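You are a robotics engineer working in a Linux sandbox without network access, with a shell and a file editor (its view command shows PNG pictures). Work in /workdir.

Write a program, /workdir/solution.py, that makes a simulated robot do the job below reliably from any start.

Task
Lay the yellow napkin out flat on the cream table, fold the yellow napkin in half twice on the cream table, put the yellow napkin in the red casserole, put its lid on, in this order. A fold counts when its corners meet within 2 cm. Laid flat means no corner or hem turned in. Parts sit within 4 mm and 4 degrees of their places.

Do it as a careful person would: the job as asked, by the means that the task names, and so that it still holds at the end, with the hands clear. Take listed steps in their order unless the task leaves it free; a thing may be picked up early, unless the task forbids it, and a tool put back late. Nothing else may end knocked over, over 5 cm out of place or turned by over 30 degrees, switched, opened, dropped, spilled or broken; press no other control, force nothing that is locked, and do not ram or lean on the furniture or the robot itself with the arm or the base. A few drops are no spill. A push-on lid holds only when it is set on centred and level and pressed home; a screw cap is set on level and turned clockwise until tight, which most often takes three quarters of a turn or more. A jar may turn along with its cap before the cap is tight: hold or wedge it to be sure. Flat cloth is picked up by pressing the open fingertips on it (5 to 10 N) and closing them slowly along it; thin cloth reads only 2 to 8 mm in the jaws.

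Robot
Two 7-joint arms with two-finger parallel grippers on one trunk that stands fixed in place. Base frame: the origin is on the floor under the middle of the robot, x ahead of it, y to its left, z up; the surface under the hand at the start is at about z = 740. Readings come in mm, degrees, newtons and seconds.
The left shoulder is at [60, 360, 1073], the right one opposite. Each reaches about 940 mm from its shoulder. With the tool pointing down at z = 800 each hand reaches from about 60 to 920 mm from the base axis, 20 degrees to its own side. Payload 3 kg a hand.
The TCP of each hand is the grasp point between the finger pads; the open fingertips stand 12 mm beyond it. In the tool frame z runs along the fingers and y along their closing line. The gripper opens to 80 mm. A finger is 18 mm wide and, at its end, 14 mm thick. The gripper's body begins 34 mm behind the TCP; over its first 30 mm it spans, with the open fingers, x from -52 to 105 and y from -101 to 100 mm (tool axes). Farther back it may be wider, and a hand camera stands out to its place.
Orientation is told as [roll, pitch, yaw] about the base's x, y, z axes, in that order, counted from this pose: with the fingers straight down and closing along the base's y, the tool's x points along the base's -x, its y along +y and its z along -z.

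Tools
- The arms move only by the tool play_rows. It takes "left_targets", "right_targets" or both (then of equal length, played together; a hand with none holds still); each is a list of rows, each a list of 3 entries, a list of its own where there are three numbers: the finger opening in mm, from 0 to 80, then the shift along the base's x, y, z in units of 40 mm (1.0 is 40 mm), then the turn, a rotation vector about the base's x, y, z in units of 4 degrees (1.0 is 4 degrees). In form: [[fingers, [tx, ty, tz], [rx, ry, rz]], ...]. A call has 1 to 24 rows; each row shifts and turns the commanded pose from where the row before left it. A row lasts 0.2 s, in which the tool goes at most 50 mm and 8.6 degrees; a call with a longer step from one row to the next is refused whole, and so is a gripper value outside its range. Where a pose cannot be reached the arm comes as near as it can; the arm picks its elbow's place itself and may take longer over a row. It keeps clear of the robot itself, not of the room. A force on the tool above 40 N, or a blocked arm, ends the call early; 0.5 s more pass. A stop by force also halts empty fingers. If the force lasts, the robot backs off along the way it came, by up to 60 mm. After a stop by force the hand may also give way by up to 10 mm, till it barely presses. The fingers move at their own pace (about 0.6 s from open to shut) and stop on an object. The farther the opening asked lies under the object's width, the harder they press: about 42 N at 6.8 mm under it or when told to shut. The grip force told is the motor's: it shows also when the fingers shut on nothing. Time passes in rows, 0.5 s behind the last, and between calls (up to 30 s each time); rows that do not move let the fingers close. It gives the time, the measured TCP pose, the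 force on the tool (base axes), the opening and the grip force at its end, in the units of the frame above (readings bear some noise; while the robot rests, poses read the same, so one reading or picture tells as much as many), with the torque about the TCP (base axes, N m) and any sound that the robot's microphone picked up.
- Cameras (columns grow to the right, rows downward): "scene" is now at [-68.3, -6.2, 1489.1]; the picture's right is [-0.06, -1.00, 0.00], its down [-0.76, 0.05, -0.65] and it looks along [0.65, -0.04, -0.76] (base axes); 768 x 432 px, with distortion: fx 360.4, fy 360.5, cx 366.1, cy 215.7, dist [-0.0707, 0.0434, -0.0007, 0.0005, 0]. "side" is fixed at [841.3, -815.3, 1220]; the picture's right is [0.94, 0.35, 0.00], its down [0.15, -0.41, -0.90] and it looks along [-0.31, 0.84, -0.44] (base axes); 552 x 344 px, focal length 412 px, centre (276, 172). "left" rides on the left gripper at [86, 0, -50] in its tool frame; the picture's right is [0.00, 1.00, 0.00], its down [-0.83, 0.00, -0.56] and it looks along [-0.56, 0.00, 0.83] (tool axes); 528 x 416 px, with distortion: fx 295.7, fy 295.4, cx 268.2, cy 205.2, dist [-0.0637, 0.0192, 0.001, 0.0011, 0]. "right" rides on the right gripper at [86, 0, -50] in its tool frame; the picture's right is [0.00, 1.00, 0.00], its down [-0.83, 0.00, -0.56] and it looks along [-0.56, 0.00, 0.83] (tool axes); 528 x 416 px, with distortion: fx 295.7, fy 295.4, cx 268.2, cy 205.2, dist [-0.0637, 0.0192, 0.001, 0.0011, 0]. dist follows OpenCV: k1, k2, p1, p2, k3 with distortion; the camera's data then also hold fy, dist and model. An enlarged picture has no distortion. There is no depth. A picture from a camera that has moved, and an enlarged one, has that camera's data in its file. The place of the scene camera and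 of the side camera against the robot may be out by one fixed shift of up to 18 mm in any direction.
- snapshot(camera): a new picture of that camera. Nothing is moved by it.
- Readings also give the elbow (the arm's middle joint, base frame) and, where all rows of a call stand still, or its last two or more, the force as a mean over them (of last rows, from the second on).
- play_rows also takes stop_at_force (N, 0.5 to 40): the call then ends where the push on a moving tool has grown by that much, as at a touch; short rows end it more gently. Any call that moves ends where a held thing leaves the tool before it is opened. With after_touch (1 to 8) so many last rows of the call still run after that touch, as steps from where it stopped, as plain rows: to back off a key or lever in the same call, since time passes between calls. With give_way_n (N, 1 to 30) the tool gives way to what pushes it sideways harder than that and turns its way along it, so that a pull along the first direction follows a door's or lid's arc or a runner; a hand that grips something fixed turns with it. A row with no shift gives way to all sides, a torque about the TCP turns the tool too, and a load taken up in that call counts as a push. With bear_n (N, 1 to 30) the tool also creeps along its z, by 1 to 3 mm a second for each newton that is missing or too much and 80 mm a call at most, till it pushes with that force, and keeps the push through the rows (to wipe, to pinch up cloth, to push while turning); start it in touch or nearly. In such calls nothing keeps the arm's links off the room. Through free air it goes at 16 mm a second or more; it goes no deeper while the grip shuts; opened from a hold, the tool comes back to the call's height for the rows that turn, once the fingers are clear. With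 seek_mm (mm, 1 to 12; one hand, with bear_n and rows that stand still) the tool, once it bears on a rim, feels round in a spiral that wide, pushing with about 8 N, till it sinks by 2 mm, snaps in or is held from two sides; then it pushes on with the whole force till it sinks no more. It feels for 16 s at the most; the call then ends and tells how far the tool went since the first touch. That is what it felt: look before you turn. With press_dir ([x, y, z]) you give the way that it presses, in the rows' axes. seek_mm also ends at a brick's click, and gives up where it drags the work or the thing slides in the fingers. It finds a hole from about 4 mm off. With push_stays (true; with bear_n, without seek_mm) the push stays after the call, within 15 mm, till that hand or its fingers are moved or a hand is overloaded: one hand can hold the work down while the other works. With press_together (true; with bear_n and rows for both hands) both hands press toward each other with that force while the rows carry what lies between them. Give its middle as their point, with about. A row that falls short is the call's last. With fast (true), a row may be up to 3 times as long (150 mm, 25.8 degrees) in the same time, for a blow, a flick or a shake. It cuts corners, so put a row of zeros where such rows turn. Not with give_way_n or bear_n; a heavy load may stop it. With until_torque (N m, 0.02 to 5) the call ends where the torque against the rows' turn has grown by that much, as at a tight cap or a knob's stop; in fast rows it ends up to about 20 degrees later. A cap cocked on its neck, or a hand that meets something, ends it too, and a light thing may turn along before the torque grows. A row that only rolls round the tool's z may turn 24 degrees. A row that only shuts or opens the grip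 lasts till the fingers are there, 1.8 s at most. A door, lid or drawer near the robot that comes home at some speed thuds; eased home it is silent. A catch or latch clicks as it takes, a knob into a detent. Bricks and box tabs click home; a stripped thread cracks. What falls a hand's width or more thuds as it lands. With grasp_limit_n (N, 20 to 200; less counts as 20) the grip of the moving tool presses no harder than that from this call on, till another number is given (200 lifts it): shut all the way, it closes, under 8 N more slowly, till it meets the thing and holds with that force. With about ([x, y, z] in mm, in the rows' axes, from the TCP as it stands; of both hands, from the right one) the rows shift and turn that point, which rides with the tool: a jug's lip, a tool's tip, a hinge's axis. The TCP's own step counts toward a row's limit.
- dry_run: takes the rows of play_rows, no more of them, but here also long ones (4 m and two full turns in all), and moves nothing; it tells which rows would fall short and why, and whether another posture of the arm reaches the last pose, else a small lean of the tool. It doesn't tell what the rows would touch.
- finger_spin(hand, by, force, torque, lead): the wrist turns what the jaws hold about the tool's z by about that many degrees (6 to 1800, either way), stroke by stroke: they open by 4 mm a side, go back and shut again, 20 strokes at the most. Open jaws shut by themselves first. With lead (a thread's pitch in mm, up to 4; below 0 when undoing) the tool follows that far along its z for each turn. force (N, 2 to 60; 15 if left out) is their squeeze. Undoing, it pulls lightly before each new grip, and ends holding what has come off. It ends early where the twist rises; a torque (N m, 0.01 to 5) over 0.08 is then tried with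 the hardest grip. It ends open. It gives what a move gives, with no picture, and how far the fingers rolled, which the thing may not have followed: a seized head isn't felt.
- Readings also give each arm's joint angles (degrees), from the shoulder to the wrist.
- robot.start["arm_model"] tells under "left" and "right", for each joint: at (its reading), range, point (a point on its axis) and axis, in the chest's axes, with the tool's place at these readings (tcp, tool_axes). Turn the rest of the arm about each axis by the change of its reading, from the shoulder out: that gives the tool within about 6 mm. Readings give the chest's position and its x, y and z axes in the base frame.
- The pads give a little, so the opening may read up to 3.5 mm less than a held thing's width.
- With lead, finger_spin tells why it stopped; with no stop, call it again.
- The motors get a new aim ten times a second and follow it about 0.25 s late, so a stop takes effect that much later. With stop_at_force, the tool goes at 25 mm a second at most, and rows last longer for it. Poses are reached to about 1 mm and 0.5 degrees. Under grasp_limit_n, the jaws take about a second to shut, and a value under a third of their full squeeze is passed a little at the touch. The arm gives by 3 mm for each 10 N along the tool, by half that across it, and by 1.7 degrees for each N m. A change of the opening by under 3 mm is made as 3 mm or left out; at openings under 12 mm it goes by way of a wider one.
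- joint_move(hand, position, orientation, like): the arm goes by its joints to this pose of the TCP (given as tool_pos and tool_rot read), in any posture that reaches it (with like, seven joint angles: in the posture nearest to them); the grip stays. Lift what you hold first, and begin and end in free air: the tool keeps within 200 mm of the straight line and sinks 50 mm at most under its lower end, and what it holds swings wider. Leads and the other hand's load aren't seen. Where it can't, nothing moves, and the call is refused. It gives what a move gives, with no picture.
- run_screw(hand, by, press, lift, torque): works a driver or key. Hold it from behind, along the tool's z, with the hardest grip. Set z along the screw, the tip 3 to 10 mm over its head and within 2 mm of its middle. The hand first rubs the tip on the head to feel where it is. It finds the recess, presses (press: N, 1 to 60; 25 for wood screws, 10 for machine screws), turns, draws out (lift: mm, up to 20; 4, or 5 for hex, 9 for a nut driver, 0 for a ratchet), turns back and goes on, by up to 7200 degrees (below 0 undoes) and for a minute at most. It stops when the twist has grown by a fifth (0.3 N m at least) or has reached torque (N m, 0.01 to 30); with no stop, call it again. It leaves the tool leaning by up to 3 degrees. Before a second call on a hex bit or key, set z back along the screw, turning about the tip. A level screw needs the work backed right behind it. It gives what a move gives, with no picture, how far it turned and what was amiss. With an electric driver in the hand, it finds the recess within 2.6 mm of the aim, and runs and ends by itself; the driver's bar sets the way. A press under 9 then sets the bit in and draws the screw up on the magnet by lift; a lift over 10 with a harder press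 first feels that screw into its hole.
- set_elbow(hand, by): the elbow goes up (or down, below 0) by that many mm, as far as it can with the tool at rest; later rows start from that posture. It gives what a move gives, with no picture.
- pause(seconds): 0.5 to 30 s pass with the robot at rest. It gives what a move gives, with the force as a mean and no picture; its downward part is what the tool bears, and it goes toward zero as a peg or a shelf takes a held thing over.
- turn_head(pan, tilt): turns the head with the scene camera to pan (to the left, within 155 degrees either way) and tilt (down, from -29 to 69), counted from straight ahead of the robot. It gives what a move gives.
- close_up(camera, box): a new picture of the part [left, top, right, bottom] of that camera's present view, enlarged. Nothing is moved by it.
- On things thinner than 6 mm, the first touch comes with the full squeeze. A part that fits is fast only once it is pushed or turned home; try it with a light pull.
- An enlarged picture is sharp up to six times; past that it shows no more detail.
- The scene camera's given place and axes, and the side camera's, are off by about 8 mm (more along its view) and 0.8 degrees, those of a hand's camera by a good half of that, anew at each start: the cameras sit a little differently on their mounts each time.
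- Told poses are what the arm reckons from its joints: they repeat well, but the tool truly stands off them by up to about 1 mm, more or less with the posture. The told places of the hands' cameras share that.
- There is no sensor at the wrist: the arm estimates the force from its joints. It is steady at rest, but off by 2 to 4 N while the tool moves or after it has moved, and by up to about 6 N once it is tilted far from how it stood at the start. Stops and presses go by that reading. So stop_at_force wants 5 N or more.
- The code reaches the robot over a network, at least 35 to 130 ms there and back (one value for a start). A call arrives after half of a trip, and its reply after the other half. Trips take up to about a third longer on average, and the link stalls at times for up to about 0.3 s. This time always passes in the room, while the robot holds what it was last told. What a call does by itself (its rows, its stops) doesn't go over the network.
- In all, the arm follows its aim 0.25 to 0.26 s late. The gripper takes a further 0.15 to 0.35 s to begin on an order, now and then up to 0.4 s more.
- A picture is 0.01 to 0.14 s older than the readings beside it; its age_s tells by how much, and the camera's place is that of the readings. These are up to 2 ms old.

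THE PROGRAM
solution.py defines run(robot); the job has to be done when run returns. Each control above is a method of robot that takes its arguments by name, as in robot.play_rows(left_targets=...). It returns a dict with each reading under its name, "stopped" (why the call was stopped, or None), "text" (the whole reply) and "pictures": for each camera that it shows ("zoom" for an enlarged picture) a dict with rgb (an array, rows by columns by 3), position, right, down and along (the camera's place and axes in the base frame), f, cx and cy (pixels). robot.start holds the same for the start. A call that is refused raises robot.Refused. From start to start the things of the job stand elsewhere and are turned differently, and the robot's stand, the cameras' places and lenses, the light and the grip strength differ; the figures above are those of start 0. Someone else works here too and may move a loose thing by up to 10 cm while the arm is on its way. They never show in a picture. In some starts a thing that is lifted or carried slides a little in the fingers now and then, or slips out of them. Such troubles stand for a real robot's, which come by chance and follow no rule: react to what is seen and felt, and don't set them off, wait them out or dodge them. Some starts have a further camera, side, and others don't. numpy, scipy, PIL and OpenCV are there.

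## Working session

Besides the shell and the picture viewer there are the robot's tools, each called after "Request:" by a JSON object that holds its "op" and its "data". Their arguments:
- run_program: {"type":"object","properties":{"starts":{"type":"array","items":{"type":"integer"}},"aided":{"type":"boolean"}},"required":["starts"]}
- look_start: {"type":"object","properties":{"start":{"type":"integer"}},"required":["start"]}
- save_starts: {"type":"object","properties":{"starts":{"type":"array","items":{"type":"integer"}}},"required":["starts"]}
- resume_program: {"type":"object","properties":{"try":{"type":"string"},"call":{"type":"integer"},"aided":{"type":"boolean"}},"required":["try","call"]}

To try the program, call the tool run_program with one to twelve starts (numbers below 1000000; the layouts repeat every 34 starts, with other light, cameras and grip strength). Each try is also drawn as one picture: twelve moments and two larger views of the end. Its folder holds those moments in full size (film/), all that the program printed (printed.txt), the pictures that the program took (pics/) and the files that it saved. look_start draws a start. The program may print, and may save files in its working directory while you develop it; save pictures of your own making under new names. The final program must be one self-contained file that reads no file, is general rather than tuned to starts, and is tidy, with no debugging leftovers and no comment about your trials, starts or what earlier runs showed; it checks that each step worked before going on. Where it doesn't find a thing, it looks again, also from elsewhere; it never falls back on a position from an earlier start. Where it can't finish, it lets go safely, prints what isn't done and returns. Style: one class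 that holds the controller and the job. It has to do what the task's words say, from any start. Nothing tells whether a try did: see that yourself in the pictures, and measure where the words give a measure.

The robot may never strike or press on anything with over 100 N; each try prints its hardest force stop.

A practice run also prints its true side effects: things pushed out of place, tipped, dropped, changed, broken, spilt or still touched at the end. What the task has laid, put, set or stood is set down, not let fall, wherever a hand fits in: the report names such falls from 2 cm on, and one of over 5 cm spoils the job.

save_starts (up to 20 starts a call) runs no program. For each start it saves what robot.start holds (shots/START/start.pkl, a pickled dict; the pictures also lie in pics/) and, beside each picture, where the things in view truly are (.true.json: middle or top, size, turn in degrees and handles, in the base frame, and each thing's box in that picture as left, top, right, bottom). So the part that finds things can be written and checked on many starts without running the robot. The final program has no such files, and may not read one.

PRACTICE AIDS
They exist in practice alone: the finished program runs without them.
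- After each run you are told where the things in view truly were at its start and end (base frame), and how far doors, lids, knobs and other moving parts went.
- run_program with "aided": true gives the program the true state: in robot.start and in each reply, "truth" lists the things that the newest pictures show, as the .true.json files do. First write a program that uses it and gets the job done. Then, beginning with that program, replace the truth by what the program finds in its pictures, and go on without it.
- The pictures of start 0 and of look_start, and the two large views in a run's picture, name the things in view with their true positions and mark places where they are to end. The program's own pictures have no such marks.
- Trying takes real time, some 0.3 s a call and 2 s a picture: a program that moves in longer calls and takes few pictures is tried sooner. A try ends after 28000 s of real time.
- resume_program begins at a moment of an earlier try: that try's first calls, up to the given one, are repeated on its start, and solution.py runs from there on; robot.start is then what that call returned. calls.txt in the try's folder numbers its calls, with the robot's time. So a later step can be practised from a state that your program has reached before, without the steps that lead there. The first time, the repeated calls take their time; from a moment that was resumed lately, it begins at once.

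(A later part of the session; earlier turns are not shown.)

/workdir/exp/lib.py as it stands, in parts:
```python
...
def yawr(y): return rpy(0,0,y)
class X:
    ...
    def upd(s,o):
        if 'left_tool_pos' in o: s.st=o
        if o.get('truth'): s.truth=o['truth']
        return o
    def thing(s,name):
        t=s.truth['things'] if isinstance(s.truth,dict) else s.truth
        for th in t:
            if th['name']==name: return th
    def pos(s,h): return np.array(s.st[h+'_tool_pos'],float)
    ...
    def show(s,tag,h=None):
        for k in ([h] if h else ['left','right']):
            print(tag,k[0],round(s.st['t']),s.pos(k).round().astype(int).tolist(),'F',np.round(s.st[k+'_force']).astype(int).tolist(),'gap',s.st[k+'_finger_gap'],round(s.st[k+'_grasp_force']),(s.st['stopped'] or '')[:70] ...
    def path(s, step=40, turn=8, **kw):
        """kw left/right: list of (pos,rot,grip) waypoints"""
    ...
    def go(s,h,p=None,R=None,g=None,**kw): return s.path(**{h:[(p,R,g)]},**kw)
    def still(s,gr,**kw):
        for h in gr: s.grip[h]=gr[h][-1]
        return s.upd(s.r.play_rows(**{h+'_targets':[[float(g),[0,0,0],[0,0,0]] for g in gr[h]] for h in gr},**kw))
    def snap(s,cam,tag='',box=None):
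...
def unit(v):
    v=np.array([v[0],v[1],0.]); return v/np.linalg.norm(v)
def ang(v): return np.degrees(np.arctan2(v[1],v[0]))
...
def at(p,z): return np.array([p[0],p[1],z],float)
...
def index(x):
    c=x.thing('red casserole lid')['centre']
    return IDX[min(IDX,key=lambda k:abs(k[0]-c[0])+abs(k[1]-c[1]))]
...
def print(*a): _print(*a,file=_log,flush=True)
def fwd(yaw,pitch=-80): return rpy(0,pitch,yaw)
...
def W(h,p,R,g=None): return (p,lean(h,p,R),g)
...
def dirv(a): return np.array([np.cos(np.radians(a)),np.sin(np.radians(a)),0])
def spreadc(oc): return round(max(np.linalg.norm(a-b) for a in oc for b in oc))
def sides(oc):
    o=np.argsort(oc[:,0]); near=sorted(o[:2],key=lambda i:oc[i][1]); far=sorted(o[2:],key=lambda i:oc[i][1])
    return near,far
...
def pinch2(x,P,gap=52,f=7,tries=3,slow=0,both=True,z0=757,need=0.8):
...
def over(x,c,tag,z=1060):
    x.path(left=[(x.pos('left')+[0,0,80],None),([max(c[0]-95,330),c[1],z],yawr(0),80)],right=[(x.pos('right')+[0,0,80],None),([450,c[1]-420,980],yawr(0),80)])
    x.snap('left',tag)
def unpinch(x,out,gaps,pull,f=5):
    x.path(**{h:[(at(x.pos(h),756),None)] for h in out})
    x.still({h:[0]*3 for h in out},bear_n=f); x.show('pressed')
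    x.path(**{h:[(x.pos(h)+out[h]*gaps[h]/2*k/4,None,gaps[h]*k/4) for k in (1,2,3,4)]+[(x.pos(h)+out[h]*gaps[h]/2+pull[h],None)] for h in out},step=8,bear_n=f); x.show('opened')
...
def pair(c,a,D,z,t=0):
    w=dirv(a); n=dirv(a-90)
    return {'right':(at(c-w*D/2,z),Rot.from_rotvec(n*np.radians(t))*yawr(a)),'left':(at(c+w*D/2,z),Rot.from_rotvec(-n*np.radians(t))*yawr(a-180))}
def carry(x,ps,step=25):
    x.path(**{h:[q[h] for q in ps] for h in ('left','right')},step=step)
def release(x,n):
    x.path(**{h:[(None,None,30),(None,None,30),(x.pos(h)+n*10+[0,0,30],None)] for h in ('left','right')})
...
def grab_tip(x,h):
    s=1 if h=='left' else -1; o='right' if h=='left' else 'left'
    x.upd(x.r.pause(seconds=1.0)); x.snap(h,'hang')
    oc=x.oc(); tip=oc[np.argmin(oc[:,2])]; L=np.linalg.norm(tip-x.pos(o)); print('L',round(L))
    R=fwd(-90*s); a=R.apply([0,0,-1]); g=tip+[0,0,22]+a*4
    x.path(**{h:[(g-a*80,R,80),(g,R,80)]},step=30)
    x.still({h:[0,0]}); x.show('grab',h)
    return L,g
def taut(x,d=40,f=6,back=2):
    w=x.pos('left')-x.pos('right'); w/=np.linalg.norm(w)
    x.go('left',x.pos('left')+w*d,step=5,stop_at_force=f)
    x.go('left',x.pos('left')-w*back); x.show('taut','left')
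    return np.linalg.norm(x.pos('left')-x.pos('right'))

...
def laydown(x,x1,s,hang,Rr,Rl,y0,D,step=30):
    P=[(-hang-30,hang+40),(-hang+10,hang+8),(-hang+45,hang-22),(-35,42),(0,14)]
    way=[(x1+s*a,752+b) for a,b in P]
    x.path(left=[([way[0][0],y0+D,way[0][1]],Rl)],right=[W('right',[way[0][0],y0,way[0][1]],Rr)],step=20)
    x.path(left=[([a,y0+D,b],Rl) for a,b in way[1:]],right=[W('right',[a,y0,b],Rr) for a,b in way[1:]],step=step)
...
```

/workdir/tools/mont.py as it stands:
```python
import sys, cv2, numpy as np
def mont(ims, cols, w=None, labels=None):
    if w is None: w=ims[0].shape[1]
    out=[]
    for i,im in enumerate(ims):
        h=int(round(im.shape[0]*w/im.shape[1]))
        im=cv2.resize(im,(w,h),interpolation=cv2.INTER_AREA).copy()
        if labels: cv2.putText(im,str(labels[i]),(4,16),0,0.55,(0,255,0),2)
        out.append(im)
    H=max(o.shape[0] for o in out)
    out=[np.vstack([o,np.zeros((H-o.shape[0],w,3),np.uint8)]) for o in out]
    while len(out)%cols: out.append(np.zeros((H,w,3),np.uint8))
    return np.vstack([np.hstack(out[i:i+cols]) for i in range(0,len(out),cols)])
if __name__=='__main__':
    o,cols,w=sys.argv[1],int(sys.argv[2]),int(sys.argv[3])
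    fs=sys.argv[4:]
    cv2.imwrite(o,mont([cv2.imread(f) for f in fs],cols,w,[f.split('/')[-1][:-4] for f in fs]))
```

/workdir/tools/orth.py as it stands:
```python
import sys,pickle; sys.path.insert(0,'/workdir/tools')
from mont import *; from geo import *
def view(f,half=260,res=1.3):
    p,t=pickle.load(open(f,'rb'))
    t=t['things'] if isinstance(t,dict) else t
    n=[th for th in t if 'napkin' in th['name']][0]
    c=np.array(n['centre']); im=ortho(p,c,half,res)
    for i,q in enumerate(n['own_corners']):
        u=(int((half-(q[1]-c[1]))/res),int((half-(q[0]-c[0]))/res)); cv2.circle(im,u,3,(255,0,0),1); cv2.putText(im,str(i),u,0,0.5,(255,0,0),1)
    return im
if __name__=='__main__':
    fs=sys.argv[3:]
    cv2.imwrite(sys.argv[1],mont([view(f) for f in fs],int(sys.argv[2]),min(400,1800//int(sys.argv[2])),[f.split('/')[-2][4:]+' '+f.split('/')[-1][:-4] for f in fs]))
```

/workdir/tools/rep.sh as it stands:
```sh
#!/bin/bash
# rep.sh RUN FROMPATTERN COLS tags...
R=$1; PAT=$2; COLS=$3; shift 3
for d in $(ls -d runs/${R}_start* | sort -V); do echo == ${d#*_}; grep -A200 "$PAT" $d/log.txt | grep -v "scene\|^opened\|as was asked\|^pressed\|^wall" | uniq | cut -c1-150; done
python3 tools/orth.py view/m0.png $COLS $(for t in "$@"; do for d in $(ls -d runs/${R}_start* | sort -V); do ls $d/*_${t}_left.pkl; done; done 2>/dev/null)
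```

```bash
cd /workdir && python3 - <<'EOF'
s=open('exp/lib.py').read()
def drop(s,name):
    import re
    while True:
        m=re.search(r'^def %s\(.*?(?=^def |^class |\Z)'%name,s,re.S|re.M)
        if not m: return s
        s=s[:m.start()]+s[m.end():]
for n in ('triangle','spread','relay','midfold','fold2'): s=drop(s,n)
s+='''
def triangle(x,C):
    oc=x.oc(); d=unit(oc[3]-oc[1]); e=np.array([-d[1],d[0],0]); h='right'
    p=oc[1]+d*33+e*4
    pinch2(x,{h:(p,yawr(ang(d)-90))},gap=36,f=7)
    x.path(right=[(at(p,800),None),([520,-250,1150],None),([520,-60,1310],yawr(0))],
       left=[(None,None),([540,300,1050],yawr(-90)),([540,160,980],fwd(-90))],step=40)
    for t in range(3):
        L,g=grab_tip(x,'left')
        D=L-22; y0=C[1]+235; x0=C[0]-80
        P=[(x0+275,1060),(x0+265,1010),(x0+190,940),(x0+50,790),(x0,764)]
        x.path(left=[([500,g[1]+150,1030],fwd(-90,-45)),([480,D/2+40,1100],yawr(-90))]+[([a,y0+D,b],None) for a,b in P],
               right=[([500,-90,1220],None),([480,-D/2+40,1100],yawr(0))]+[W('right',[a,y0,b],yawr(0)) for a,b in P],step=35)
        x.still({'left':[36]*2})
        x.path(left=[(x.pos('left')+[0,0,100],None),([x0+20,y0+D/2+60,1000],yawr(0),80)])
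        x.snap('left','tri')
        if x.oc()[:,0].max()>x0+150: return
        x.path(right=[([400,y0-60,1150],None),([520,-60,1310],yawr(0))],left=[([500,y0+D/2+60,1050],yawr(-90)),([540,260,980],fwd(-90))]); x.go('left',[540,160,980])
def spread(x,C,pull=30):
    oc=x.oc(); i=0 if oc[0][0]>oc[2][0] else 2
    e=unit(oc[i]-oc[1]); n=np.array([e[1],-e[0],0])
    p=oc[i]-e*20-n*40
    pinch2(x,{'left':(p,yawr(ang(e)-180))},gap=54,f=6)
    y0=C[1]+240; x1=540; D=215; Rl=yawr(-90); Rr=yawr(45)
    x.path(left=[(at(p,850),None),([400,y0+D,1050],Rl)],right=[(x.pos('right')+[0,0,90],None),W('right',[400,y0,1050],Rr)],step=30)
    taut(x,50); D=x.pos('left')[1]-x.pos('right')[1]
    laydown(x,x1,1,245,Rr,Rl,y0,D)
    unpinch(x,{'left':dirv(0),'right':dirv(-45)},{'left':52,'right':36},{'left':np.array([pull,0,0]),'right':np.array([pull+8,-2,0])})
    over(x,[x1-70,y0+D/2],'flat')
def midfold(x,C,a2=30,inset=25):
    oc=x.oc(); near,far=sides(oc)
    A=(oc[near[0]]+oc[far[0]])/2; B=(oc[near[1]]+oc[far[1]])/2; a=ang(B-A); c=(A+B)/2; D=np.linalg.norm((B-A)[:2])-2*inset
    pinch2(x,pair(c,a,D,0),gap=54,f=6)
    c2=np.array([470,C[1]+295,0]); n=dirv(a2+90); e=c2+n*60
    carry(x,[pair(c,a,D,850),pair(c,a,D,935),pair(e-n*155,a2,D,935)]); x.upd(x.r.pause(seconds=1)); x.snap('scene','hangf1',box=[150,120,390,320])
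    carry(x,[pair(e-n*125,a2,D,897),pair(e-n*25,a2,D,787),pair(e,a2,D,762)])
    release(x,n); over(x,c2,'fold1'); oc=x.oc(); print('gaps along,across',[(round((oc[i]-oc[j])@dirv(a2)),round((oc[i]-oc[j])@n)) for i,j in zip(near,far)])
    return near,far,n
def fold2(x,C,near,far,n,tilt=12,D=104,gap=76,f=7):
    oc=x.oc(); A=(oc[near[0]]+oc[far[0]])/2; B=(oc[near[1]]+oc[far[1]])/2; a=ang(B-A)+90; n=dirv(a)
    inner=max((oc[near].mean(0)-(A+B)/2)@n,(oc[far].mean(0)-(A+B)/2)@n)
    c=(A+B)/2+n*(inner+20+D/2)
    x.path(**{h:[(p,R,gap)] for h,(p,R) in pair(c,a,D+70,880,tilt).items()})
    carry(x,[pair(c,a,D,800,tilt)])
    pinch2(x,pair(c,a,D,0,tilt),gap=gap,f=f,slow=6,z0=760)
    c3=np.array([490,C[1]+280,0]); n=dirv(0); e=c3+n*45
    carry(x,[pair(c,a,D,850,tilt),pair(c,a,D,935,tilt),pair(e-n*145,90,D,930,tilt)]); x.upd(x.r.pause(seconds=1)); x.show('hang'); x.snap('scene','hangf2',box=[150,120,390,320])
    carry(x,[pair(e-n*115,90,D,885,tilt),pair(e-n*25,90,D,789,tilt),pair(e,90,D,765,tilt)])
    release(x,n); carry(x,[pair(e+n*10,90,D+100,850,tilt)]); over(x,c3,'fold2',1000); print('spread',spreadc(x.oc()))
    return c3
def stow(x,C,c3,tilt=12,D=104,gap=60):
    n=dirv(0); edge=x.oc()[:,0].mean()+143; pin=np.array([edge-42,c3[1],0]); c=pin+n*gap/2
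    x.path(**{h:[(p,R,gap)] for h,(p,R) in pair(c,90,D+70,880,tilt).items()})
    carry(x,[pair(c,90,D,800,tilt),pair(c,90,D,762,tilt)])
    x.still({'left':[gap]*3,'right':[gap]*3},bear_n=5); x.show('bear')
    G=list(range(gap-6,11,-6))+[0,0]
    x.path(**{h:[(x.pos(h)-n*(gap-g)/2,None,g) for g in G] for h in ('left','right')},bear_n=5); x.show('closed')
    e=C+n*28
    carry(x,[pair(pin,90,D,800,tilt),pair(pin-n*60,90,D,880,tilt),pair(pin-n*60,90,D,970,tilt),pair(e-n*100,90,D,970,tilt)]); x.upd(x.r.pause(seconds=1)); x.show('hang'); x.snap('scene','hangc',box=[250,120,490,320])
    carry(x,[pair(e-n*100,90,D,895,tilt),pair(e-n*85,90,D,872,tilt),pair(e-n*15,90,D,803,tilt),pair(e,90,D,794,tilt)]); x.show('down')
    x.path(**{h:[(None,None,26),(None,None,26),(x.pos(h)+n*35+[0,0,5],None),(x.pos(h)+n*35+[0,0,70],None)] for h in ('left','right')},step=15)
    carry(x,[pair(e,90,D+150,900,tilt)]); over(x,C,'in',1000); print('spread',spreadc(x.oc()))
'''
open('exp/lib.py','w').write(s)
EOF
cat > exp/e15.py <<'EOF'
def run(robot):
    x=X(robot); t0=time.time()
    k=index(x); C=np.array(x.thing('red casserole')['centre'])
    try:
        triangle(x,C); spread(x,C)
        near,far,n=midfold(x,C)
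        c3=fold2(x,C,near,far,n); stow(x,C,c3)
    except Fail as e: print('FAIL',e)
    print('wall',time.time()-t0)
EOF
cat exp/lib.py exp/e15.py > solution.py
```

```text
(no output)
```

Request:
{"op": "run_program", "data": {"starts": [0,2,4,6,9,17], "aided": true}}

```text
start 0: the program ran to its end; ended at 167 s after 79 calls; force stops 1, the hardest at 40 N; side effects: none; picture: runs/019_start0/film.png
truly, at the start (base frame, mm): yellow napkin middle [601.0, -295.0, 746.0], its own corners [[530.0, -298.0, 741.0], [427.0, -397.0, 742.0], [607.0, -229.0, 748.0], [794.0, -228.0, 749.0]], 53% lying open; cream table top [647.0, 345.0, 740.0], turned -90.0 degrees; hot box top [415.0, -20.0, 748.0], turned -90.0 degrees; red casserole lid middle [736.0, 67.0, 763.0], turned 24.0 degrees; red casserole middle [415.0, -20.0, 775.0], turned -90.0 degrees
truly, at the end (base frame, mm): yellow napkin middle [403.0, -22.0, 760.0], its own corners [[314.0, 37.0, 752.0], [365.0, -80.0, 749.0], [372.0, -122.0, 749.0], [341.0, 19.0, 749.0]], 28% lying open; cream table top [647.0, 345.0, 740.0], turned -90.0 degrees; hot box top [412.0, -20.0, 748.0], turned -89.0 degrees; red casserole lid middle [736.0, 67.0, 763.0], turned 24.0 degrees; red casserole middle [412.0, -20.0, 775.0], turned -89.0 degrees

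start 2: the program ran to its end; ended at 123 s after 65 calls; force stops 2, the hardest at 40 N; side effects: chapati cloth is still touched; picture: runs/019_start2/film.png
truly, at the start (base frame, mm): yellow napkin middle [682.0, -289.0, 746.0], its own corners [[610.0, -296.0, 741.0], [518.0, -404.0, 743.0], [688.0, -223.0, 748.0], [869.0, -205.0, 749.0]], 54% lying open; cream table top [647.0, 345.0, 740.0], turned -90.0 degrees; hot box top [415.0, -20.0, 748.0], turned -90.0 degrees; red casserole lid middle [730.0, 27.0, 763.0], turned 17.0 degrees; red casserole middle [415.0, -20.0, 775.0], turned -90.0 degrees
truly, at the end (base frame, mm): yellow napkin middle [459.0, 276.0, 748.0], its own corners [[405.0, 178.0, 741.0], [381.0, 154.0, 741.0], [588.0, 233.0, 741.0], [588.0, 314.0, 741.0]], 46% lying open; cream table top [647.0, 345.0, 740.0], turned -90.0 degrees; hot box top [415.0, -20.0, 748.0], turned -90.0 degrees; red casserole lid middle [730.0, 27.0, 763.0], turned 17.0 degrees; red casserole middle [415.0, -20.0, 775.0], turned -90.0 degrees

start 4: the program ran to its end; ended at 162 s after 69 calls; force stops 0; side effects: none; picture: runs/019_start4/film.png
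truly, at the start (base frame, mm): yellow napkin middle [685.0, -290.0, 745.0], its own corners [[603.0, -281.0, 741.0], [506.0, -381.0, 743.0], [699.0, -228.0, 743.0], [880.0, -236.0, 755.0]], 53% lying open; cream table top [647.0, 345.0, 740.0], turned -90.0 degrees; hot box top [415.0, -20.0, 748.0], turned -90.0 degrees; red casserole lid middle [742.0, 46.0, 763.0], turned -30.0 degrees; red casserole middle [415.0, -20.0, 775.0], turned -90.0 degrees
truly, at the end (base frame, mm): yellow napkin middle [387.0, 9.0, 772.0], its own corners [[348.0, 96.0, 753.0], [335.0, -46.0, 749.0], [374.0, -78.0, 749.0], [385.0, 20.0, 749.0]], 31% lying open; cream table top [647.0, 345.0, 740.0], turned -90.0 degrees; hot box top [415.0, -21.0, 748.0], turned -90.0 degrees; red casserole lid middle [742.0, 46.0, 763.0], turned -30.0 degrees; red casserole middle [415.0, -21.0, 775.0], turned -90.0 degrees

start 6: the program ran to its end; ended at 123 s after 60 calls; force stops 4, the hardest at 40 N; side effects: chapati cloth is still touched; picture: runs/019_start6/film.png
truly, at the start (base frame, mm): yellow napkin middle [674.0, -274.0, 746.0], its own corners [[599.0, -276.0, 741.0], [495.0, -367.0, 745.0], [691.0, -209.0, 753.0], [870.0, -220.0, 750.0]], 51% lying open; cream table top [647.0, 345.0, 740.0], turned -90.0 degrees; hot box top [415.0, -20.0, 748.0], turned -90.0 degrees; red casserole lid middle [753.0, 4.0, 763.0], turned -112.0 degrees; red casserole middle [415.0, -20.0, 775.0], turned -90.0 degrees
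truly, at the end (base frame, mm): yellow napkin middle [464.0, 282.0, 745.0], its own corners [[373.0, 192.0, 741.0], [375.0, 179.0, 741.0], [610.0, 270.0, 741.0], [568.0, 373.0, 741.0]], 48% lying open; cream table top [647.0, 345.0, 740.0], turned -90.0 degrees; hot box top [415.0, -20.0, 748.0], turned -90.0 degrees; red casserole lid middle [753.0, 4.0, 763.0], turned -112.0 degrees; red casserole middle [415.0, -20.0, 775.0], turned -90.0 degrees

start 9: the program ran to its end; ended at 159 s after 69 calls; force stops 0; side effects: none; picture: runs/019_start9/film.png
truly, at the start (base frame, mm): yellow napkin middle [649.0, -285.0, 746.0], its own corners [[574.0, -272.0, 741.0], [458.0, -346.0, 743.0], [669.0, -223.0, 750.0], [851.0, -261.0, 750.0]], 53% lying open; cream table top [647.0, 345.0, 740.0], turned -90.0 degrees; hot box top [415.0, -20.0, 748.0], turned -90.0 degrees; red casserole lid middle [769.0, 87.0, 763.0], turned 63.0 degrees; red casserole middle [415.0, -20.0, 775.0], turned -90.0 degrees
truly, at the end (base frame, mm): yellow napkin middle [387.0, 19.0, 775.0], its own corners [[368.0, 120.0, 741.0], [345.0, -76.0, 749.0], [343.0, -101.0, 764.0], [454.0, 102.0, 770.0]], 35% lying open; cream table top [647.0, 345.0, 740.0], turned -90.0 degrees; hot box top [415.0, -21.0, 748.0], turned -90.0 degrees; red casserole lid middle [852.0, 34.0, 763.0], turned 63.0 degrees; red casserole middle [415.0, -21.0, 775.0], turned -90.0 degrees

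start 17: the program ran to its end; ended at 171 s after 74 calls; force stops 0; side effects: none; picture: runs/019_start17/film.png
truly, at the start (base frame, mm): yellow napkin middle [605.0, -285.0, 746.0], its own corners [[531.0, -287.0, 741.0], [427.0, -379.0, 742.0], [619.0, -223.0, 742.0], [798.0, -218.0, 749.0]], 54% lying open; cream table top [647.0, 345.0, 740.0], turned -90.0 degrees; hot box top [415.0, -20.0, 748.0], turned -90.0 degrees; red casserole lid middle [733.0, 17.0, 763.0], turned -101.0 degrees; red casserole middle [415.0, -20.0, 775.0], turned -90.0 degrees
truly, at the end (base frame, mm): yellow napkin middle [400.0, -41.0, 764.0], its own corners [[323.0, -98.0, 749.0], [314.0, -91.0, 756.0], [390.0, -107.0, 749.0], [327.0, -86.0, 748.0]], 26% lying open; cream table top [647.0, 345.0, 740.0], turned -90.0 degrees; hot box top [415.0, -21.0, 748.0], turned -90.0 degrees; red casserole lid middle [733.0, 17.0, 763.0], turned -101.0 degrees; red casserole middle [415.0, -21.0, 775.0], turned -90.0 degrees
```

```bash
cd /workdir && tools/rep.sh 019 "flat left" 6 flat fold1 fold2 in | grep -v "^bear\|^down"
```

```text
== start0
  snap 3 flat left [[330, 188, 741], [619, 189, 741], [622, 465, 741], [326, 476, 741]] top 757.0 open 0.95
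closed r 76 [475, 214, 754] F [0, 0, 6] gap 2.0 42 
closed l 76 [474, 445, 754] F [0, -1, 6] gap 0.0 32 
closed l 88 [474, 446, 754] F [2, 0, 6] gap 2.2 5 
  snap 5 fold1 left [[360, 170, 741], [378, 149, 741], [617, 303, 741], [616, 314, 741]] top 773.0 open 0.49
gaps along,across [(-5, 27), (5, 10)]
closed r 119 [478, 262, 756] F [0, -1, 0] gap 19.7 0 stopped in row 9 (left hand): the force on the tool passed its limit a
closed l 119 [425, 347, 754] F [0, 0, 2] gap 20.2 0 stopped in row 9 (left hand): the force on the tool passed its limit a
hang l 125 [390, 311, 929] F [0, 0, 2] gap 1.4 42 
hang r 125 [390, 208, 929] F [1, 0, 0] gap 2.0 42 
  snap 7 fold2 left [[401, 294, 741], [441, 194, 741], [473, 154, 741], [418, 310, 740]] top 783.0 open 0.32
spread 165
closed l 149 [535, 309, 755] F [3, -2, 6] gap 2.1 35 
closed r 149 [536, 210, 756] F [3, 2, 4] gap 2.8 6 
hang l 155 [342, 33, 968] F [2, 0, 1] gap 2.0 34 
hang r 155 [342, -72, 967] F [0, 1, 0] gap 2.7 5 
  snap 9 in left [[314, 37, 752], [365, -80, 749], [372, -122, 749], [341, 19, 749]] top 800.0 open 0.28
spread 169
== start2
  snap 3 flat left [[330, 200, 741], [619, 191, 741], [565, 474, 741], [332, 486, 741]] top 759.0 open 0.92
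closed r 69 [473, 221, 754] F [-1, -2, 7] gap 0.0 31 
closed l 69 [451, 455, 754] F [1, 0, 5] gap 2.0 39 
closed r 77 [473, 221, 754] F [-1, -2, 9] gap 2.0 39 
  snap 5 fold1 left [[380, 171, 741], [350, 145, 741], [610, 264, 741], [596, 353, 741]] top 762.0 open 0.56
gaps along,across [(39, 8), (32, 84)]
closed r 107 [462, 270, 756] F [-2, 0, 3] gap 26.2 0 stopped in row 8 (left hand): the force on the tool passed its limit a
closed l 107 [407, 357, 754] F [4, -2, 2] gap 33.9 0 stopped in row 8 (left hand): the force on the tool passed its limit a
closed l 115 [406, 355, 754] F [-1, 1, 8] gap 0.0 28 
closed l 121 [407, 354, 754] F [1, -1, 1] gap 56.0 0 stopped in row 4 (left hand): the force on the tool passed its limit a
FAIL pinch
== start4
  snap 3 flat left [[325, 194, 741], [616, 188, 741], [617, 470, 741], [330, 484, 741]] top 749.0 open 0.96
closed r 78 [471, 217, 754] F [-1, -3, 8] gap 2.2 23 
closed l 78 [474, 452, 754] F [4, 0, 4] gap 2.2 23 
  snap 5 fold1 left [[363, 163, 741], [382, 151, 743], [612, 318, 742], [613, 318, 741]] top 763.0 open 0.51
gaps along,across [(-10, 20), (1, 0)]
closed r 116 [477, 261, 756] F [1, 1, 8] gap 5.0 2 
closed l 116 [422, 342, 755] F [2, -1, 7] gap 5.2 3 
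hang l 122 [390, 312, 930] F [2, -1, 0] gap 2.5 24 
hang r 122 [390, 207, 930] F [3, 1, 2] gap 2.9 23 
  snap 7 fold2 left [[410, 201, 741], [431, 178, 741], [486, 194, 741], [481, 212, 741]] top 796.0 open 0.26
spread 76
closed l 144 [554, 310, 754] F [5, 0, 6] gap 1.6 23 
closed r 144 [553, 209, 758] F [1, -1, 6] gap 3.8 8 
hang l 151 [342, 34, 968] F [3, 0, 1] gap 1.6 23 
hang r 151 [343, -72, 968] F [2, 0, 1] gap 2.0 3 
  snap 9 in left [[348, 96, 753], [335, -46, 749], [374, -78, 749], [385, 20, 749]] top 830.0 open 0.31
spread 176
== start6
  snap 3 flat left [[330, 200, 741], [621, 192, 741], [561, 479, 741], [330, 487, 741]] top 759.0 open 0.92
closed r 74 [473, 222, 753] F [-1, 1, 6] gap 2.1 23 
closed l 74 [449, 458, 754] F [-3, -1, 12] gap 1.7 23 
  snap 5 fold1 left [[360, 180, 741], [368, 170, 741], [612, 288, 741], [575, 377, 741]] top 762.0 open 0.5
gaps along,across [(-2, 13), (12, 96)]
closed r 105 [452, 294, 755] F [0, -1, 2] gap 63.1 0 stopped in row 2 (left hand): the force on the tool passed its limit a
closed l 105 [393, 377, 753] F [-1, 0, 1] gap 64.0 0 stopped in row 2 (left hand): the force on the tool passed its limit a
closed r 114 [452, 296, 755] F [0, -1, 2] gap 55.7 0 stopped in row 4 (left hand): the force on the tool passed its limit a
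closed l 114 [395, 378, 753] F [-2, -1, 1] gap 56.0 0 stopped in row 4 (left hand): the force on the tool passed its limit a
closed l 120 [395, 378, 754] F [-2, -1, 1] gap 73.9 0 stopped in row 1 (left hand): the force on the tool passed its limit a
FAIL pinch
== start9
  snap 3 flat left [[331, 207, 741], [617, 187, 741], [627, 476, 741], [336, 489, 754]] top 754.0 open 0.97
closed r 74 [474, 223, 753] F [0, -1, 5] gap 2.1 36 
closed l 74 [482, 457, 753] F [-4, 0, 10] gap 1.9 37 
  snap 5 fold1 left [[364, 168, 741], [365, 161, 742], [611, 310, 741], [614, 315, 741]] top 760.0 open 0.51
gaps along,across [(3, 7), (5, 3)]
closed r 116 [477, 260, 757] F [2, 0, 7] gap 6.5 7 
closed l 116 [425, 346, 756] F [0, 0, 7] gap 7.1 11 
hang l 123 [389, 311, 930] F [-1, 1, -3] gap 2.1 36 
hang r 123 [391, 209, 930] F [0, 1, 0] gap 2.7 36 
  snap 7 fold2 left [[444, 191, 741], [433, 185, 743], [465, 146, 742], [446, 193, 741]] top 774.0 open 0.24
spread 51
closed l 141 [550, 310, 755] F [4, 1, 6] gap 0.0 28 
closed r 141 [549, 210, 756] F [4, 0, 6] gap 3.8 4 
hang l 148 [340, 33, 967] F [-1, 2, -2] gap 0.0 28 
hang r 148 [342, -72, 967] F [2, 0, 0] gap 1.5 36 
  snap 9 in left [[368, 120, 741], [345, -76, 749], [343, -101, 764], [454, 102, 770]] top 826.0 open 0.35
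spread 231
== start17
  snap 3 flat left [[329, 204, 741], [619, 190, 741], [627, 478, 741], [338, 491, 743]] top 752.0 open 0.99
closed r 76 [475, 223, 754] F [-1, -1, 6] gap 4.4 5 
closed l 76 [482, 459, 754] F [-2, 0, 6] gap 0.0 20 
closed l 90 [482, 460, 754] F [-1, 0, 7] gap 2.6 4 
  snap 5 fold1 left [[374, 151, 741], [377, 149, 741], [619, 299, 741], [604, 328, 741]] top 760.0 open 0.5
gaps along,across [(-2, 3), (2, 33)]
closed r 129 [477, 258, 757] F [-1, 1, 8] gap 6.2 6 
closed l 129 [418, 340, 754] F [-5, 2, 6] gap 1.5 27 
hang l 136 [389, 312, 930] F [-2, -1, 0] gap 1.5 28 
hang r 136 [390, 208, 929] F [-1, 2, -2] gap 2.4 27 
  snap 7 fold2 left [[417, 182, 741], [420, 180, 741], [500, 180, 741], [438, 194, 741]] top 785.0 open 0.24
spread 83
closed l 154 [546, 310, 754] F [-1, 3, 4] gap 0.0 22 
closed r 154 [546, 211, 757] F [2, -1, 5] gap 3.5 9 
hang l 160 [342, 32, 968] F [-3, 0, 1] gap 0.0 21 
hang r 160 [341, -72, 965] F [0, 0, -3] gap 3.3 8 
  snap 9 in left [[323, -98, 749], [314, -91, 756], [390, -107, 749], [327, -86, 748]] top 786.0 open 0.26
spread 78
```

View /workdir/view/m0.png

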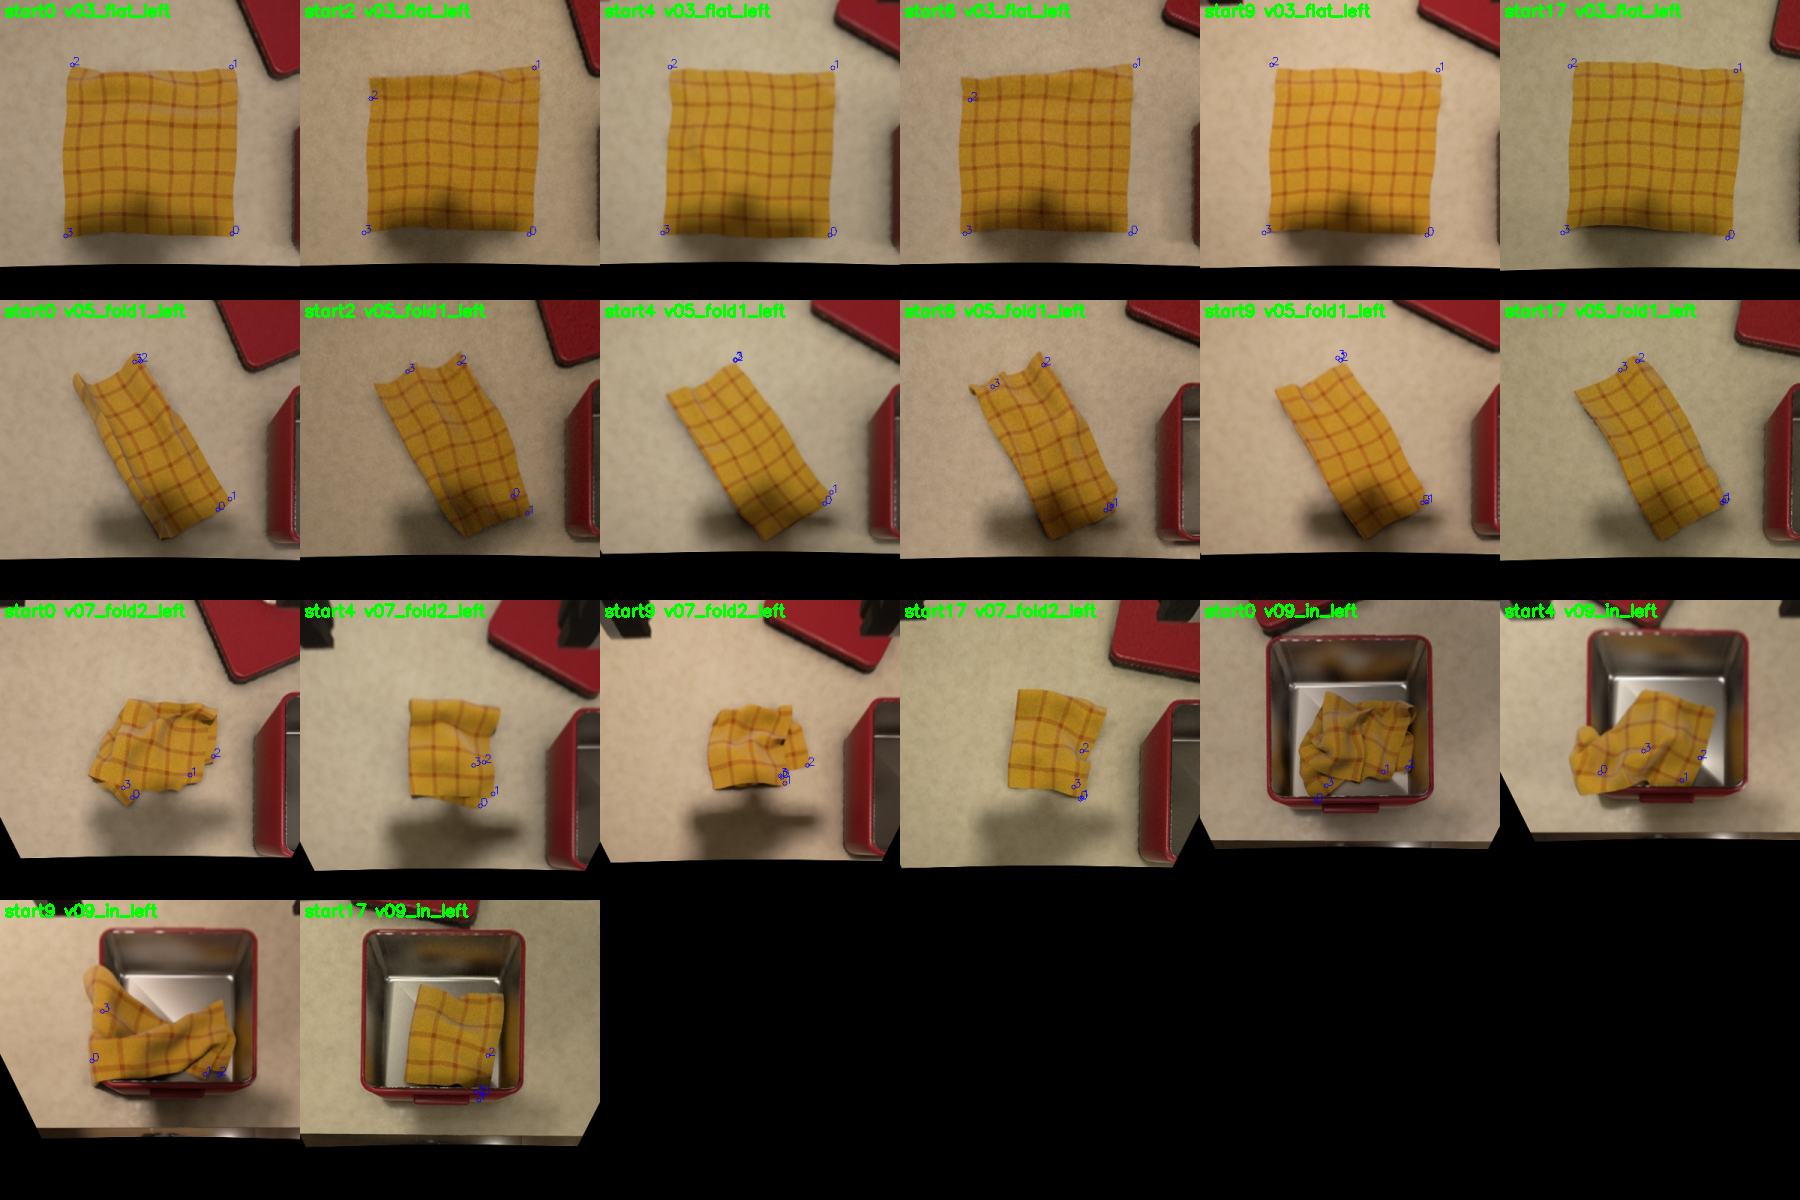

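```bash
cd /workdir && grep -h "hangf\|hangc" runs/019_start{4,9,17}/log.txt; python3 tools/mont.py view/m0.png 3 520 runs/019_start{4,9,17}/v06*.png runs/019_start{4,9,17}/v07*.png; grep -n "snapshot\|close_up" runs/019_start{4,9,17}/calls.txt | cut -d: -f1,3 | tr '\n' ' '
```

```text
  snap 4 hangf1 scene [[386, 121, 796], [391, 117, 795], [637, 264, 795], [639, 267, 790]] top 939.0 open 0.12
  snap 6 hangf2 scene [[381, 207, 774], [375, 183, 810], [404, 190, 807], [405, 194, 802]] top 953.0 open 0.12
  snap 8 hangc scene [[378, 113, 764], [352, -73, 799], [346, -59, 834], [388, 13, 775]] top 974.0 open 0.18
  snap 4 hangf1 scene [[392, 126, 797], [392, 121, 794], [644, 258, 797], [635, 283, 796]] top 941.0 open 0.11
  snap 6 hangf2 scene [[380, 197, 793], [372, 195, 806], [400, 155, 829], [402, 195, 781]] top 943.0 open 0.11
  snap 8 hangc scene [[367, 135, 741], [343, -107, 796], [325, -120, 839], [455, 96, 768]] top 961.0 open 0.32
  snap 4 hangf1 scene [[386, 128, 795], [394, 118, 793], [642, 262, 796], [636, 276, 793]] top 940.0 open 0.12
  snap 6 hangf2 scene [[368, 192, 782], [351, 208, 801], [406, 166, 812], [395, 178, 787]] top 947.0 open 0.12
  snap 8 hangc scene [[319, -75, 807], [321, -84, 818], [356, -90, 857], [335, -66, 810]] top 982.0 open 0.11
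runs/019_start4/calls.txt:8 15.0 s snapshot runs/019_start4/calls.txt:15 32.6 s snapshot runs/019_start4/calls.txt:30 66.3 s snapshot runs/019_start4/calls.txt:38 85.4 s close_up runs/019_start4/calls.txt:42 94.6 s snapshot runs/019_start4/calls.txt:52 122.4 s close_up runs/019_start4/calls.txt:57 133.6 s snapshot runs/019_start4/calls.txt:64 150.9 s close_up runs/019_start4/calls.txt:69 161.5 s snapshot runs/019_start9/calls.txt:8 15.6 s snapshot runs/019_start9/calls.txt:15 33.5 s snapshot runs/019_start9/calls.txt:30 64.6 s snapshot runs/019_start9/calls.txt:38 82.9 s close_up runs/019_start9/calls.txt:42 94.5 s snapshot runs/019_start9/calls.txt:52 122.8 s close_up runs/019_start9/calls.txt:57 132.5 s snapshot runs/019_start9/calls.txt:64 148.6 s close_up runs/019_start9/calls.txt:69 159.3 s snapshot runs/019_start17/calls.txt:8 14.5 s snapshot runs/019_start17/calls.txt:15 35.8 s snapshot runs/019_start17/calls.txt:30 64.9 s snapshot runs/019_start17/calls.txt:43 97.3 s close_up runs/019_start17/calls.txt:47 107.2 s snapshot runs/019_start17/calls.txt:57 135.7 s close_up runs/019_start17/calls.txt:62 144.7 s snapshot runs/019_start17/calls.txt:69 160.5 s close_up runs/019_start17/calls.txt:74 170.7 s snapshot 
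```

View /workdir/view/m0.png

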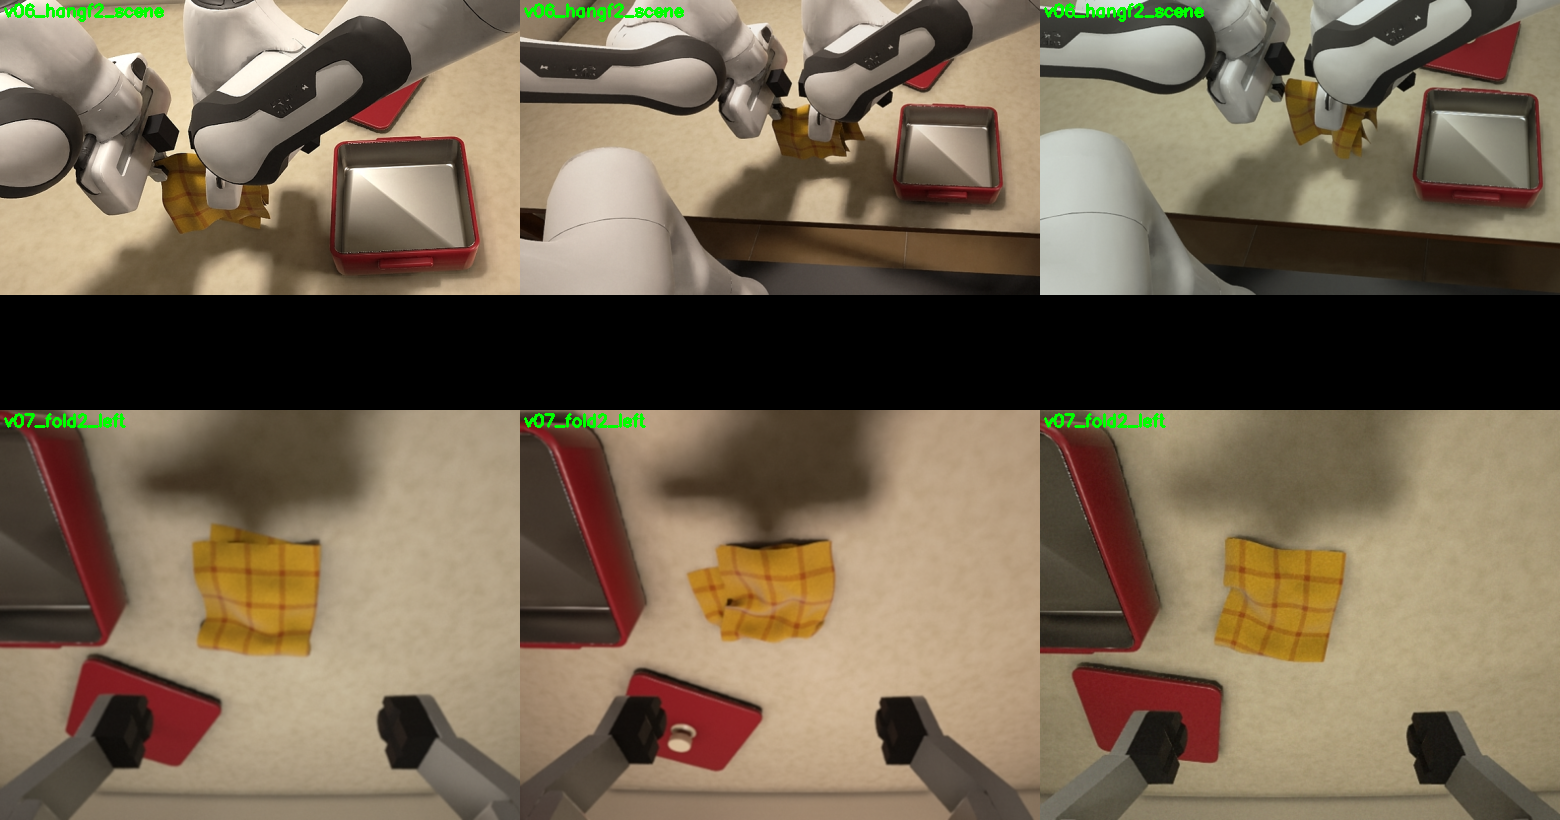

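```bash
cd /workdir && cat >> exp/lib.py <<'EOF'
def frame(x):
    oc=x.oc(); best=min(([(0,1),(3,2)],[(0,3),(1,2)]),key=lambda q:sum(np.linalg.norm(oc[i]-oc[j]) for i,j in q))
    A,B=sorted([(oc[i]+oc[j])/2 for i,j in best],key=lambda p:p[0]); a=ang(B-A)+90; n=dirv(a); m=(A+B)/2
    inner=max(((oc[best[0][k]]+oc[best[1][k]])/2-m)@n for k in (0,1))
    return at(m+n*inner,0),a
def rel(x,m,a,tag,cam='left',pic=True):
    import io
    global _log
    keep=_log; _log=io.StringIO(); x.snap(cam,tag); _log=keep
    M=np.array([dirv(a-90),dirv(a),[0,0,1]]); print(tag,((x.oc()-at(m,741))@M.T).round().astype(int).tolist(),'top',x.thing('yellow napkin')['top_z'],'gap',x.st['left_finger_gap'],x.st['right_finger_gap'],'N',round(x.st['left_grasp_force']),round(x.st['right_grasp_force']),'z',x.pos('left')[2],x.pos('right')[2])
EOF
cat > exp/e16.py <<'EOF'
def run(robot):
    x=X(robot); x.snap('left','s'); m,a=frame(x); n=dirv(a)
    tilt,D,gap,f=PAR
    c=m+n*(22+D/2); rel(x,m,a,'start')
    x.path(**{h:[(p,R,gap)] for h,(p,R) in pair(c,a,D+70,880,tilt).items()})
    carry(x,[pair(c,a,D,800,tilt),pair(c,a,D,770,tilt),pair(c,a,D,759,tilt)])
    B=lambda rows,**k: x.still({'left':rows,'right':rows},**k)
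    B([gap]*3,bear_n=f); rel(x,m,a,'bear','right')
    G=list(range(gap-6,11,-6))
    for part in (G[:len(G)//2],G[len(G)//2:],[0,0]):
        o=B(part,bear_n=f); rel(x,m,a,'c%d'%part[-1],'right'); 
        if o['stopped']: print('STOP')
    B([0,0,0,0]); rel(x,m,a,'wait','right')
    for z in (765,800,935):
        carry(x,[pair(c,a,D,z,tilt)],step=15); rel(x,m,a,'z%d'%z,'right')
EOF
(cat exp/lib.py; echo "PAR=(12,104,76,8)"; cat exp/e16.py) > solution.py
```

```text
(no output)
```

Request:
{"op": "resume_program", "data": {"try": "runs/019_start9", "call": 42, "aided": true}}

```text
start 9: the program ran to its end; ended at 124 s after 20 calls; force stops 0; side effects: chapati cloth is still touched; picture: runs/020_start9/film.png
truly, at the start (base frame, mm): yellow napkin middle [649.0, -285.0, 746.0], its own corners [[574.0, -272.0, 741.0], [458.0, -346.0, 743.0], [669.0, -223.0, 750.0], [851.0, -261.0, 750.0]], 53% lying open; cream table top [647.0, 345.0, 740.0], turned -90.0 degrees; hot box top [415.0, -20.0, 748.0], turned -90.0 degrees; red casserole lid middle [769.0, 87.0, 763.0], turned 63.0 degrees; red casserole middle [415.0, -20.0, 775.0], turned -90.0 degrees
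truly, at the end (base frame, mm): yellow napkin middle [444.0, 307.0, 870.0], its own corners [[447.0, 299.0, 777.0], [455.0, 275.0, 798.0], [488.0, 232.0, 820.0], [459.0, 312.0, 759.0]], 11% lying open; cream table top [647.0, 345.0, 740.0], turned -90.0 degrees; hot box top [415.0, -20.0, 748.0], turned -90.0 degrees; red casserole lid middle [769.0, 87.0, 763.0], turned 63.0 degrees; red casserole middle [415.0, -20.0, 775.0], turned -90.0 degrees
```

```bash
cd /workdir && (cat exp/lib.py; echo "PAR=(6,108,54,8)"; cat exp/e16.py) > solution.py
```

```text
(no output)
```

Request:
{"op": "resume_program", "data": {"try": "runs/019_start9", "call": 42, "aided": true}}

```text
start 9: the program ran to its end; ended at 122 s after 20 calls; force stops 0; side effects: chapati cloth is still touched; picture: runs/021_start9/film.png
truly, at the start (base frame, mm): yellow napkin middle [649.0, -285.0, 746.0], its own corners [[574.0, -272.0, 741.0], [458.0, -346.0, 743.0], [669.0, -223.0, 750.0], [851.0, -261.0, 750.0]], 53% lying open; cream table top [647.0, 345.0, 740.0], turned -90.0 degrees; hot box top [415.0, -20.0, 748.0], turned -90.0 degrees; red casserole lid middle [769.0, 87.0, 763.0], turned 63.0 degrees; red casserole middle [415.0, -20.0, 775.0], turned -90.0 degrees
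truly, at the end (base frame, mm): yellow napkin middle [445.0, 314.0, 844.0], its own corners [[387.0, 311.0, 741.0], [490.0, 241.0, 796.0], [492.0, 244.0, 793.0], [465.0, 349.0, 741.0]], 14% lying open; cream table top [647.0, 345.0, 740.0], turned -90.0 degrees; hot box top [415.0, -20.0, 748.0], turned -90.0 degrees; red casserole lid middle [769.0, 87.0, 763.0], turned 63.0 degrees; red casserole middle [415.0, -20.0, 775.0], turned -90.0 degrees
```

```bash
cd /workdir && cat runs/020_start9/log.txt runs/021_start9/log.txt; python3 tools/mont.py view/m0.png 4 420 runs/020_start9/v0[4569]*.png runs/021_start9/v0[4569]*.png
```

```text
  snap 1 s left [[364, 168, 741], [365, 161, 742], [611, 310, 741], [614, 315, 741]] top 760.0 open 0.51
start [[-143, 1, 0], [-146, -6, 1], [142, -4, 0], [147, -1, 0]] top 760.0 gap 80.0 80.0 N 0 0 z 1061.5 980.4
bear [[-143, 3, 0], [-145, -4, 1], [142, -4, 0], [146, 0, 0]] top 762.0 gap 75.8 76.0 N 0 0 z 755.4 755.4
c46 [[-129, 2, 0], [-130, -5, 1], [130, -5, 0], [133, 1, 0]] top 767.0 gap 45.8 46.2 N 0 0 z 755.3 755.4
c16 [[-115, 1, 0], [-114, -3, 1], [113, -5, 0], [126, 7, 0]] top 775.0 gap 14.5 15.1 N 3 6 z 755.3 755.3
c0 [[-118, 7, 0], [-116, 5, 1], [107, -12, 0], [126, 7, 0]] top 773.0 gap 2.5 8.4 N 36 26 z 755.3 756.2
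wait [[-118, 7, 0], [-116, 5, 1], [107, -12, 0], [126, 7, 0]] top 773.0 gap 2.5 8.4 N 36 26 z 755.2 756.3
z765 [[-125, 14, 0], [-124, 11, 1], [100, -15, 0], [125, 7, 0]] top 774.0 gap 2.5 6.9 N 36 21 z 762.3 760.7
z800 [[-111, 17, 0], [-110, 14, 1], [82, -11, 0], [108, 8, 0]] top 813.0 gap 2.5 6.7 N 36 20 z 800.0 799.8
z935 [[-2, 71, 36], [-6, 46, 58], [-2, -7, 79], [12, 76, 18]] top 948.0 gap 2.5 6.7 N 36 20 z 935.5 934.1
  snap 1 s left [[364, 168, 741], [365, 161, 742], [611, 310, 741], [614, 315, 741]] top 760.0 open 0.51
start [[-143, 1, 0], [-146, -6, 1], [142, -4, 0], [147, -1, 0]] top 760.0 gap 80.0 80.0 N 0 0 z 1061.5 980.5
bear [[-143, 2, 0], [-147, -5, 1], [141, -1, 0], [145, 4, 0]] top 760.0 gap 54.0 54.0 N 0 0 z 754.3 754.9
c36 [[-135, 0, 0], [-137, -6, 1], [133, -2, 0], [137, 6, 0]] top 763.0 gap 36.3 35.7 N 0 0 z 754.3 754.7
c12 [[-126, 1, 0], [-127, -4, 1], [118, -12, 0], [138, 5, 0]] top 765.0 gap 12.8 11.1 N 8 2 z 754.3 754.5
c0 [[-123, 2, 0], [-123, -2, 1], [126, -1, 0], [147, 20, 0]] top 767.0 gap 2.5 1.9 N 14 36 z 753.6 754.5
wait [[-123, 2, 0], [-123, -2, 1], [126, -1, 0], [147, 20, 0]] top 767.0 gap 2.5 1.9 N 14 36 z 753.6 754.5
z765 [[-126, 7, 0], [-126, 2, 1], [128, 3, 0], [149, 34, 0]] top 774.0 gap 1.7 1.9 N 11 36 z 762.6 760.3
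z800 [[-122, 6, 0], [-107, -10, 0], [114, -3, 0], [144, 32, 0]] top 806.0 gap 1.7 1.9 N 12 36 z 800.1 800.5
z935 [[-50, 112, 0], [0, -1, 55], [5, 1, 52], [37, 103, 0]] top 940.0 gap 1.7 1.9 N 12 36 z 935.4 934.5
```

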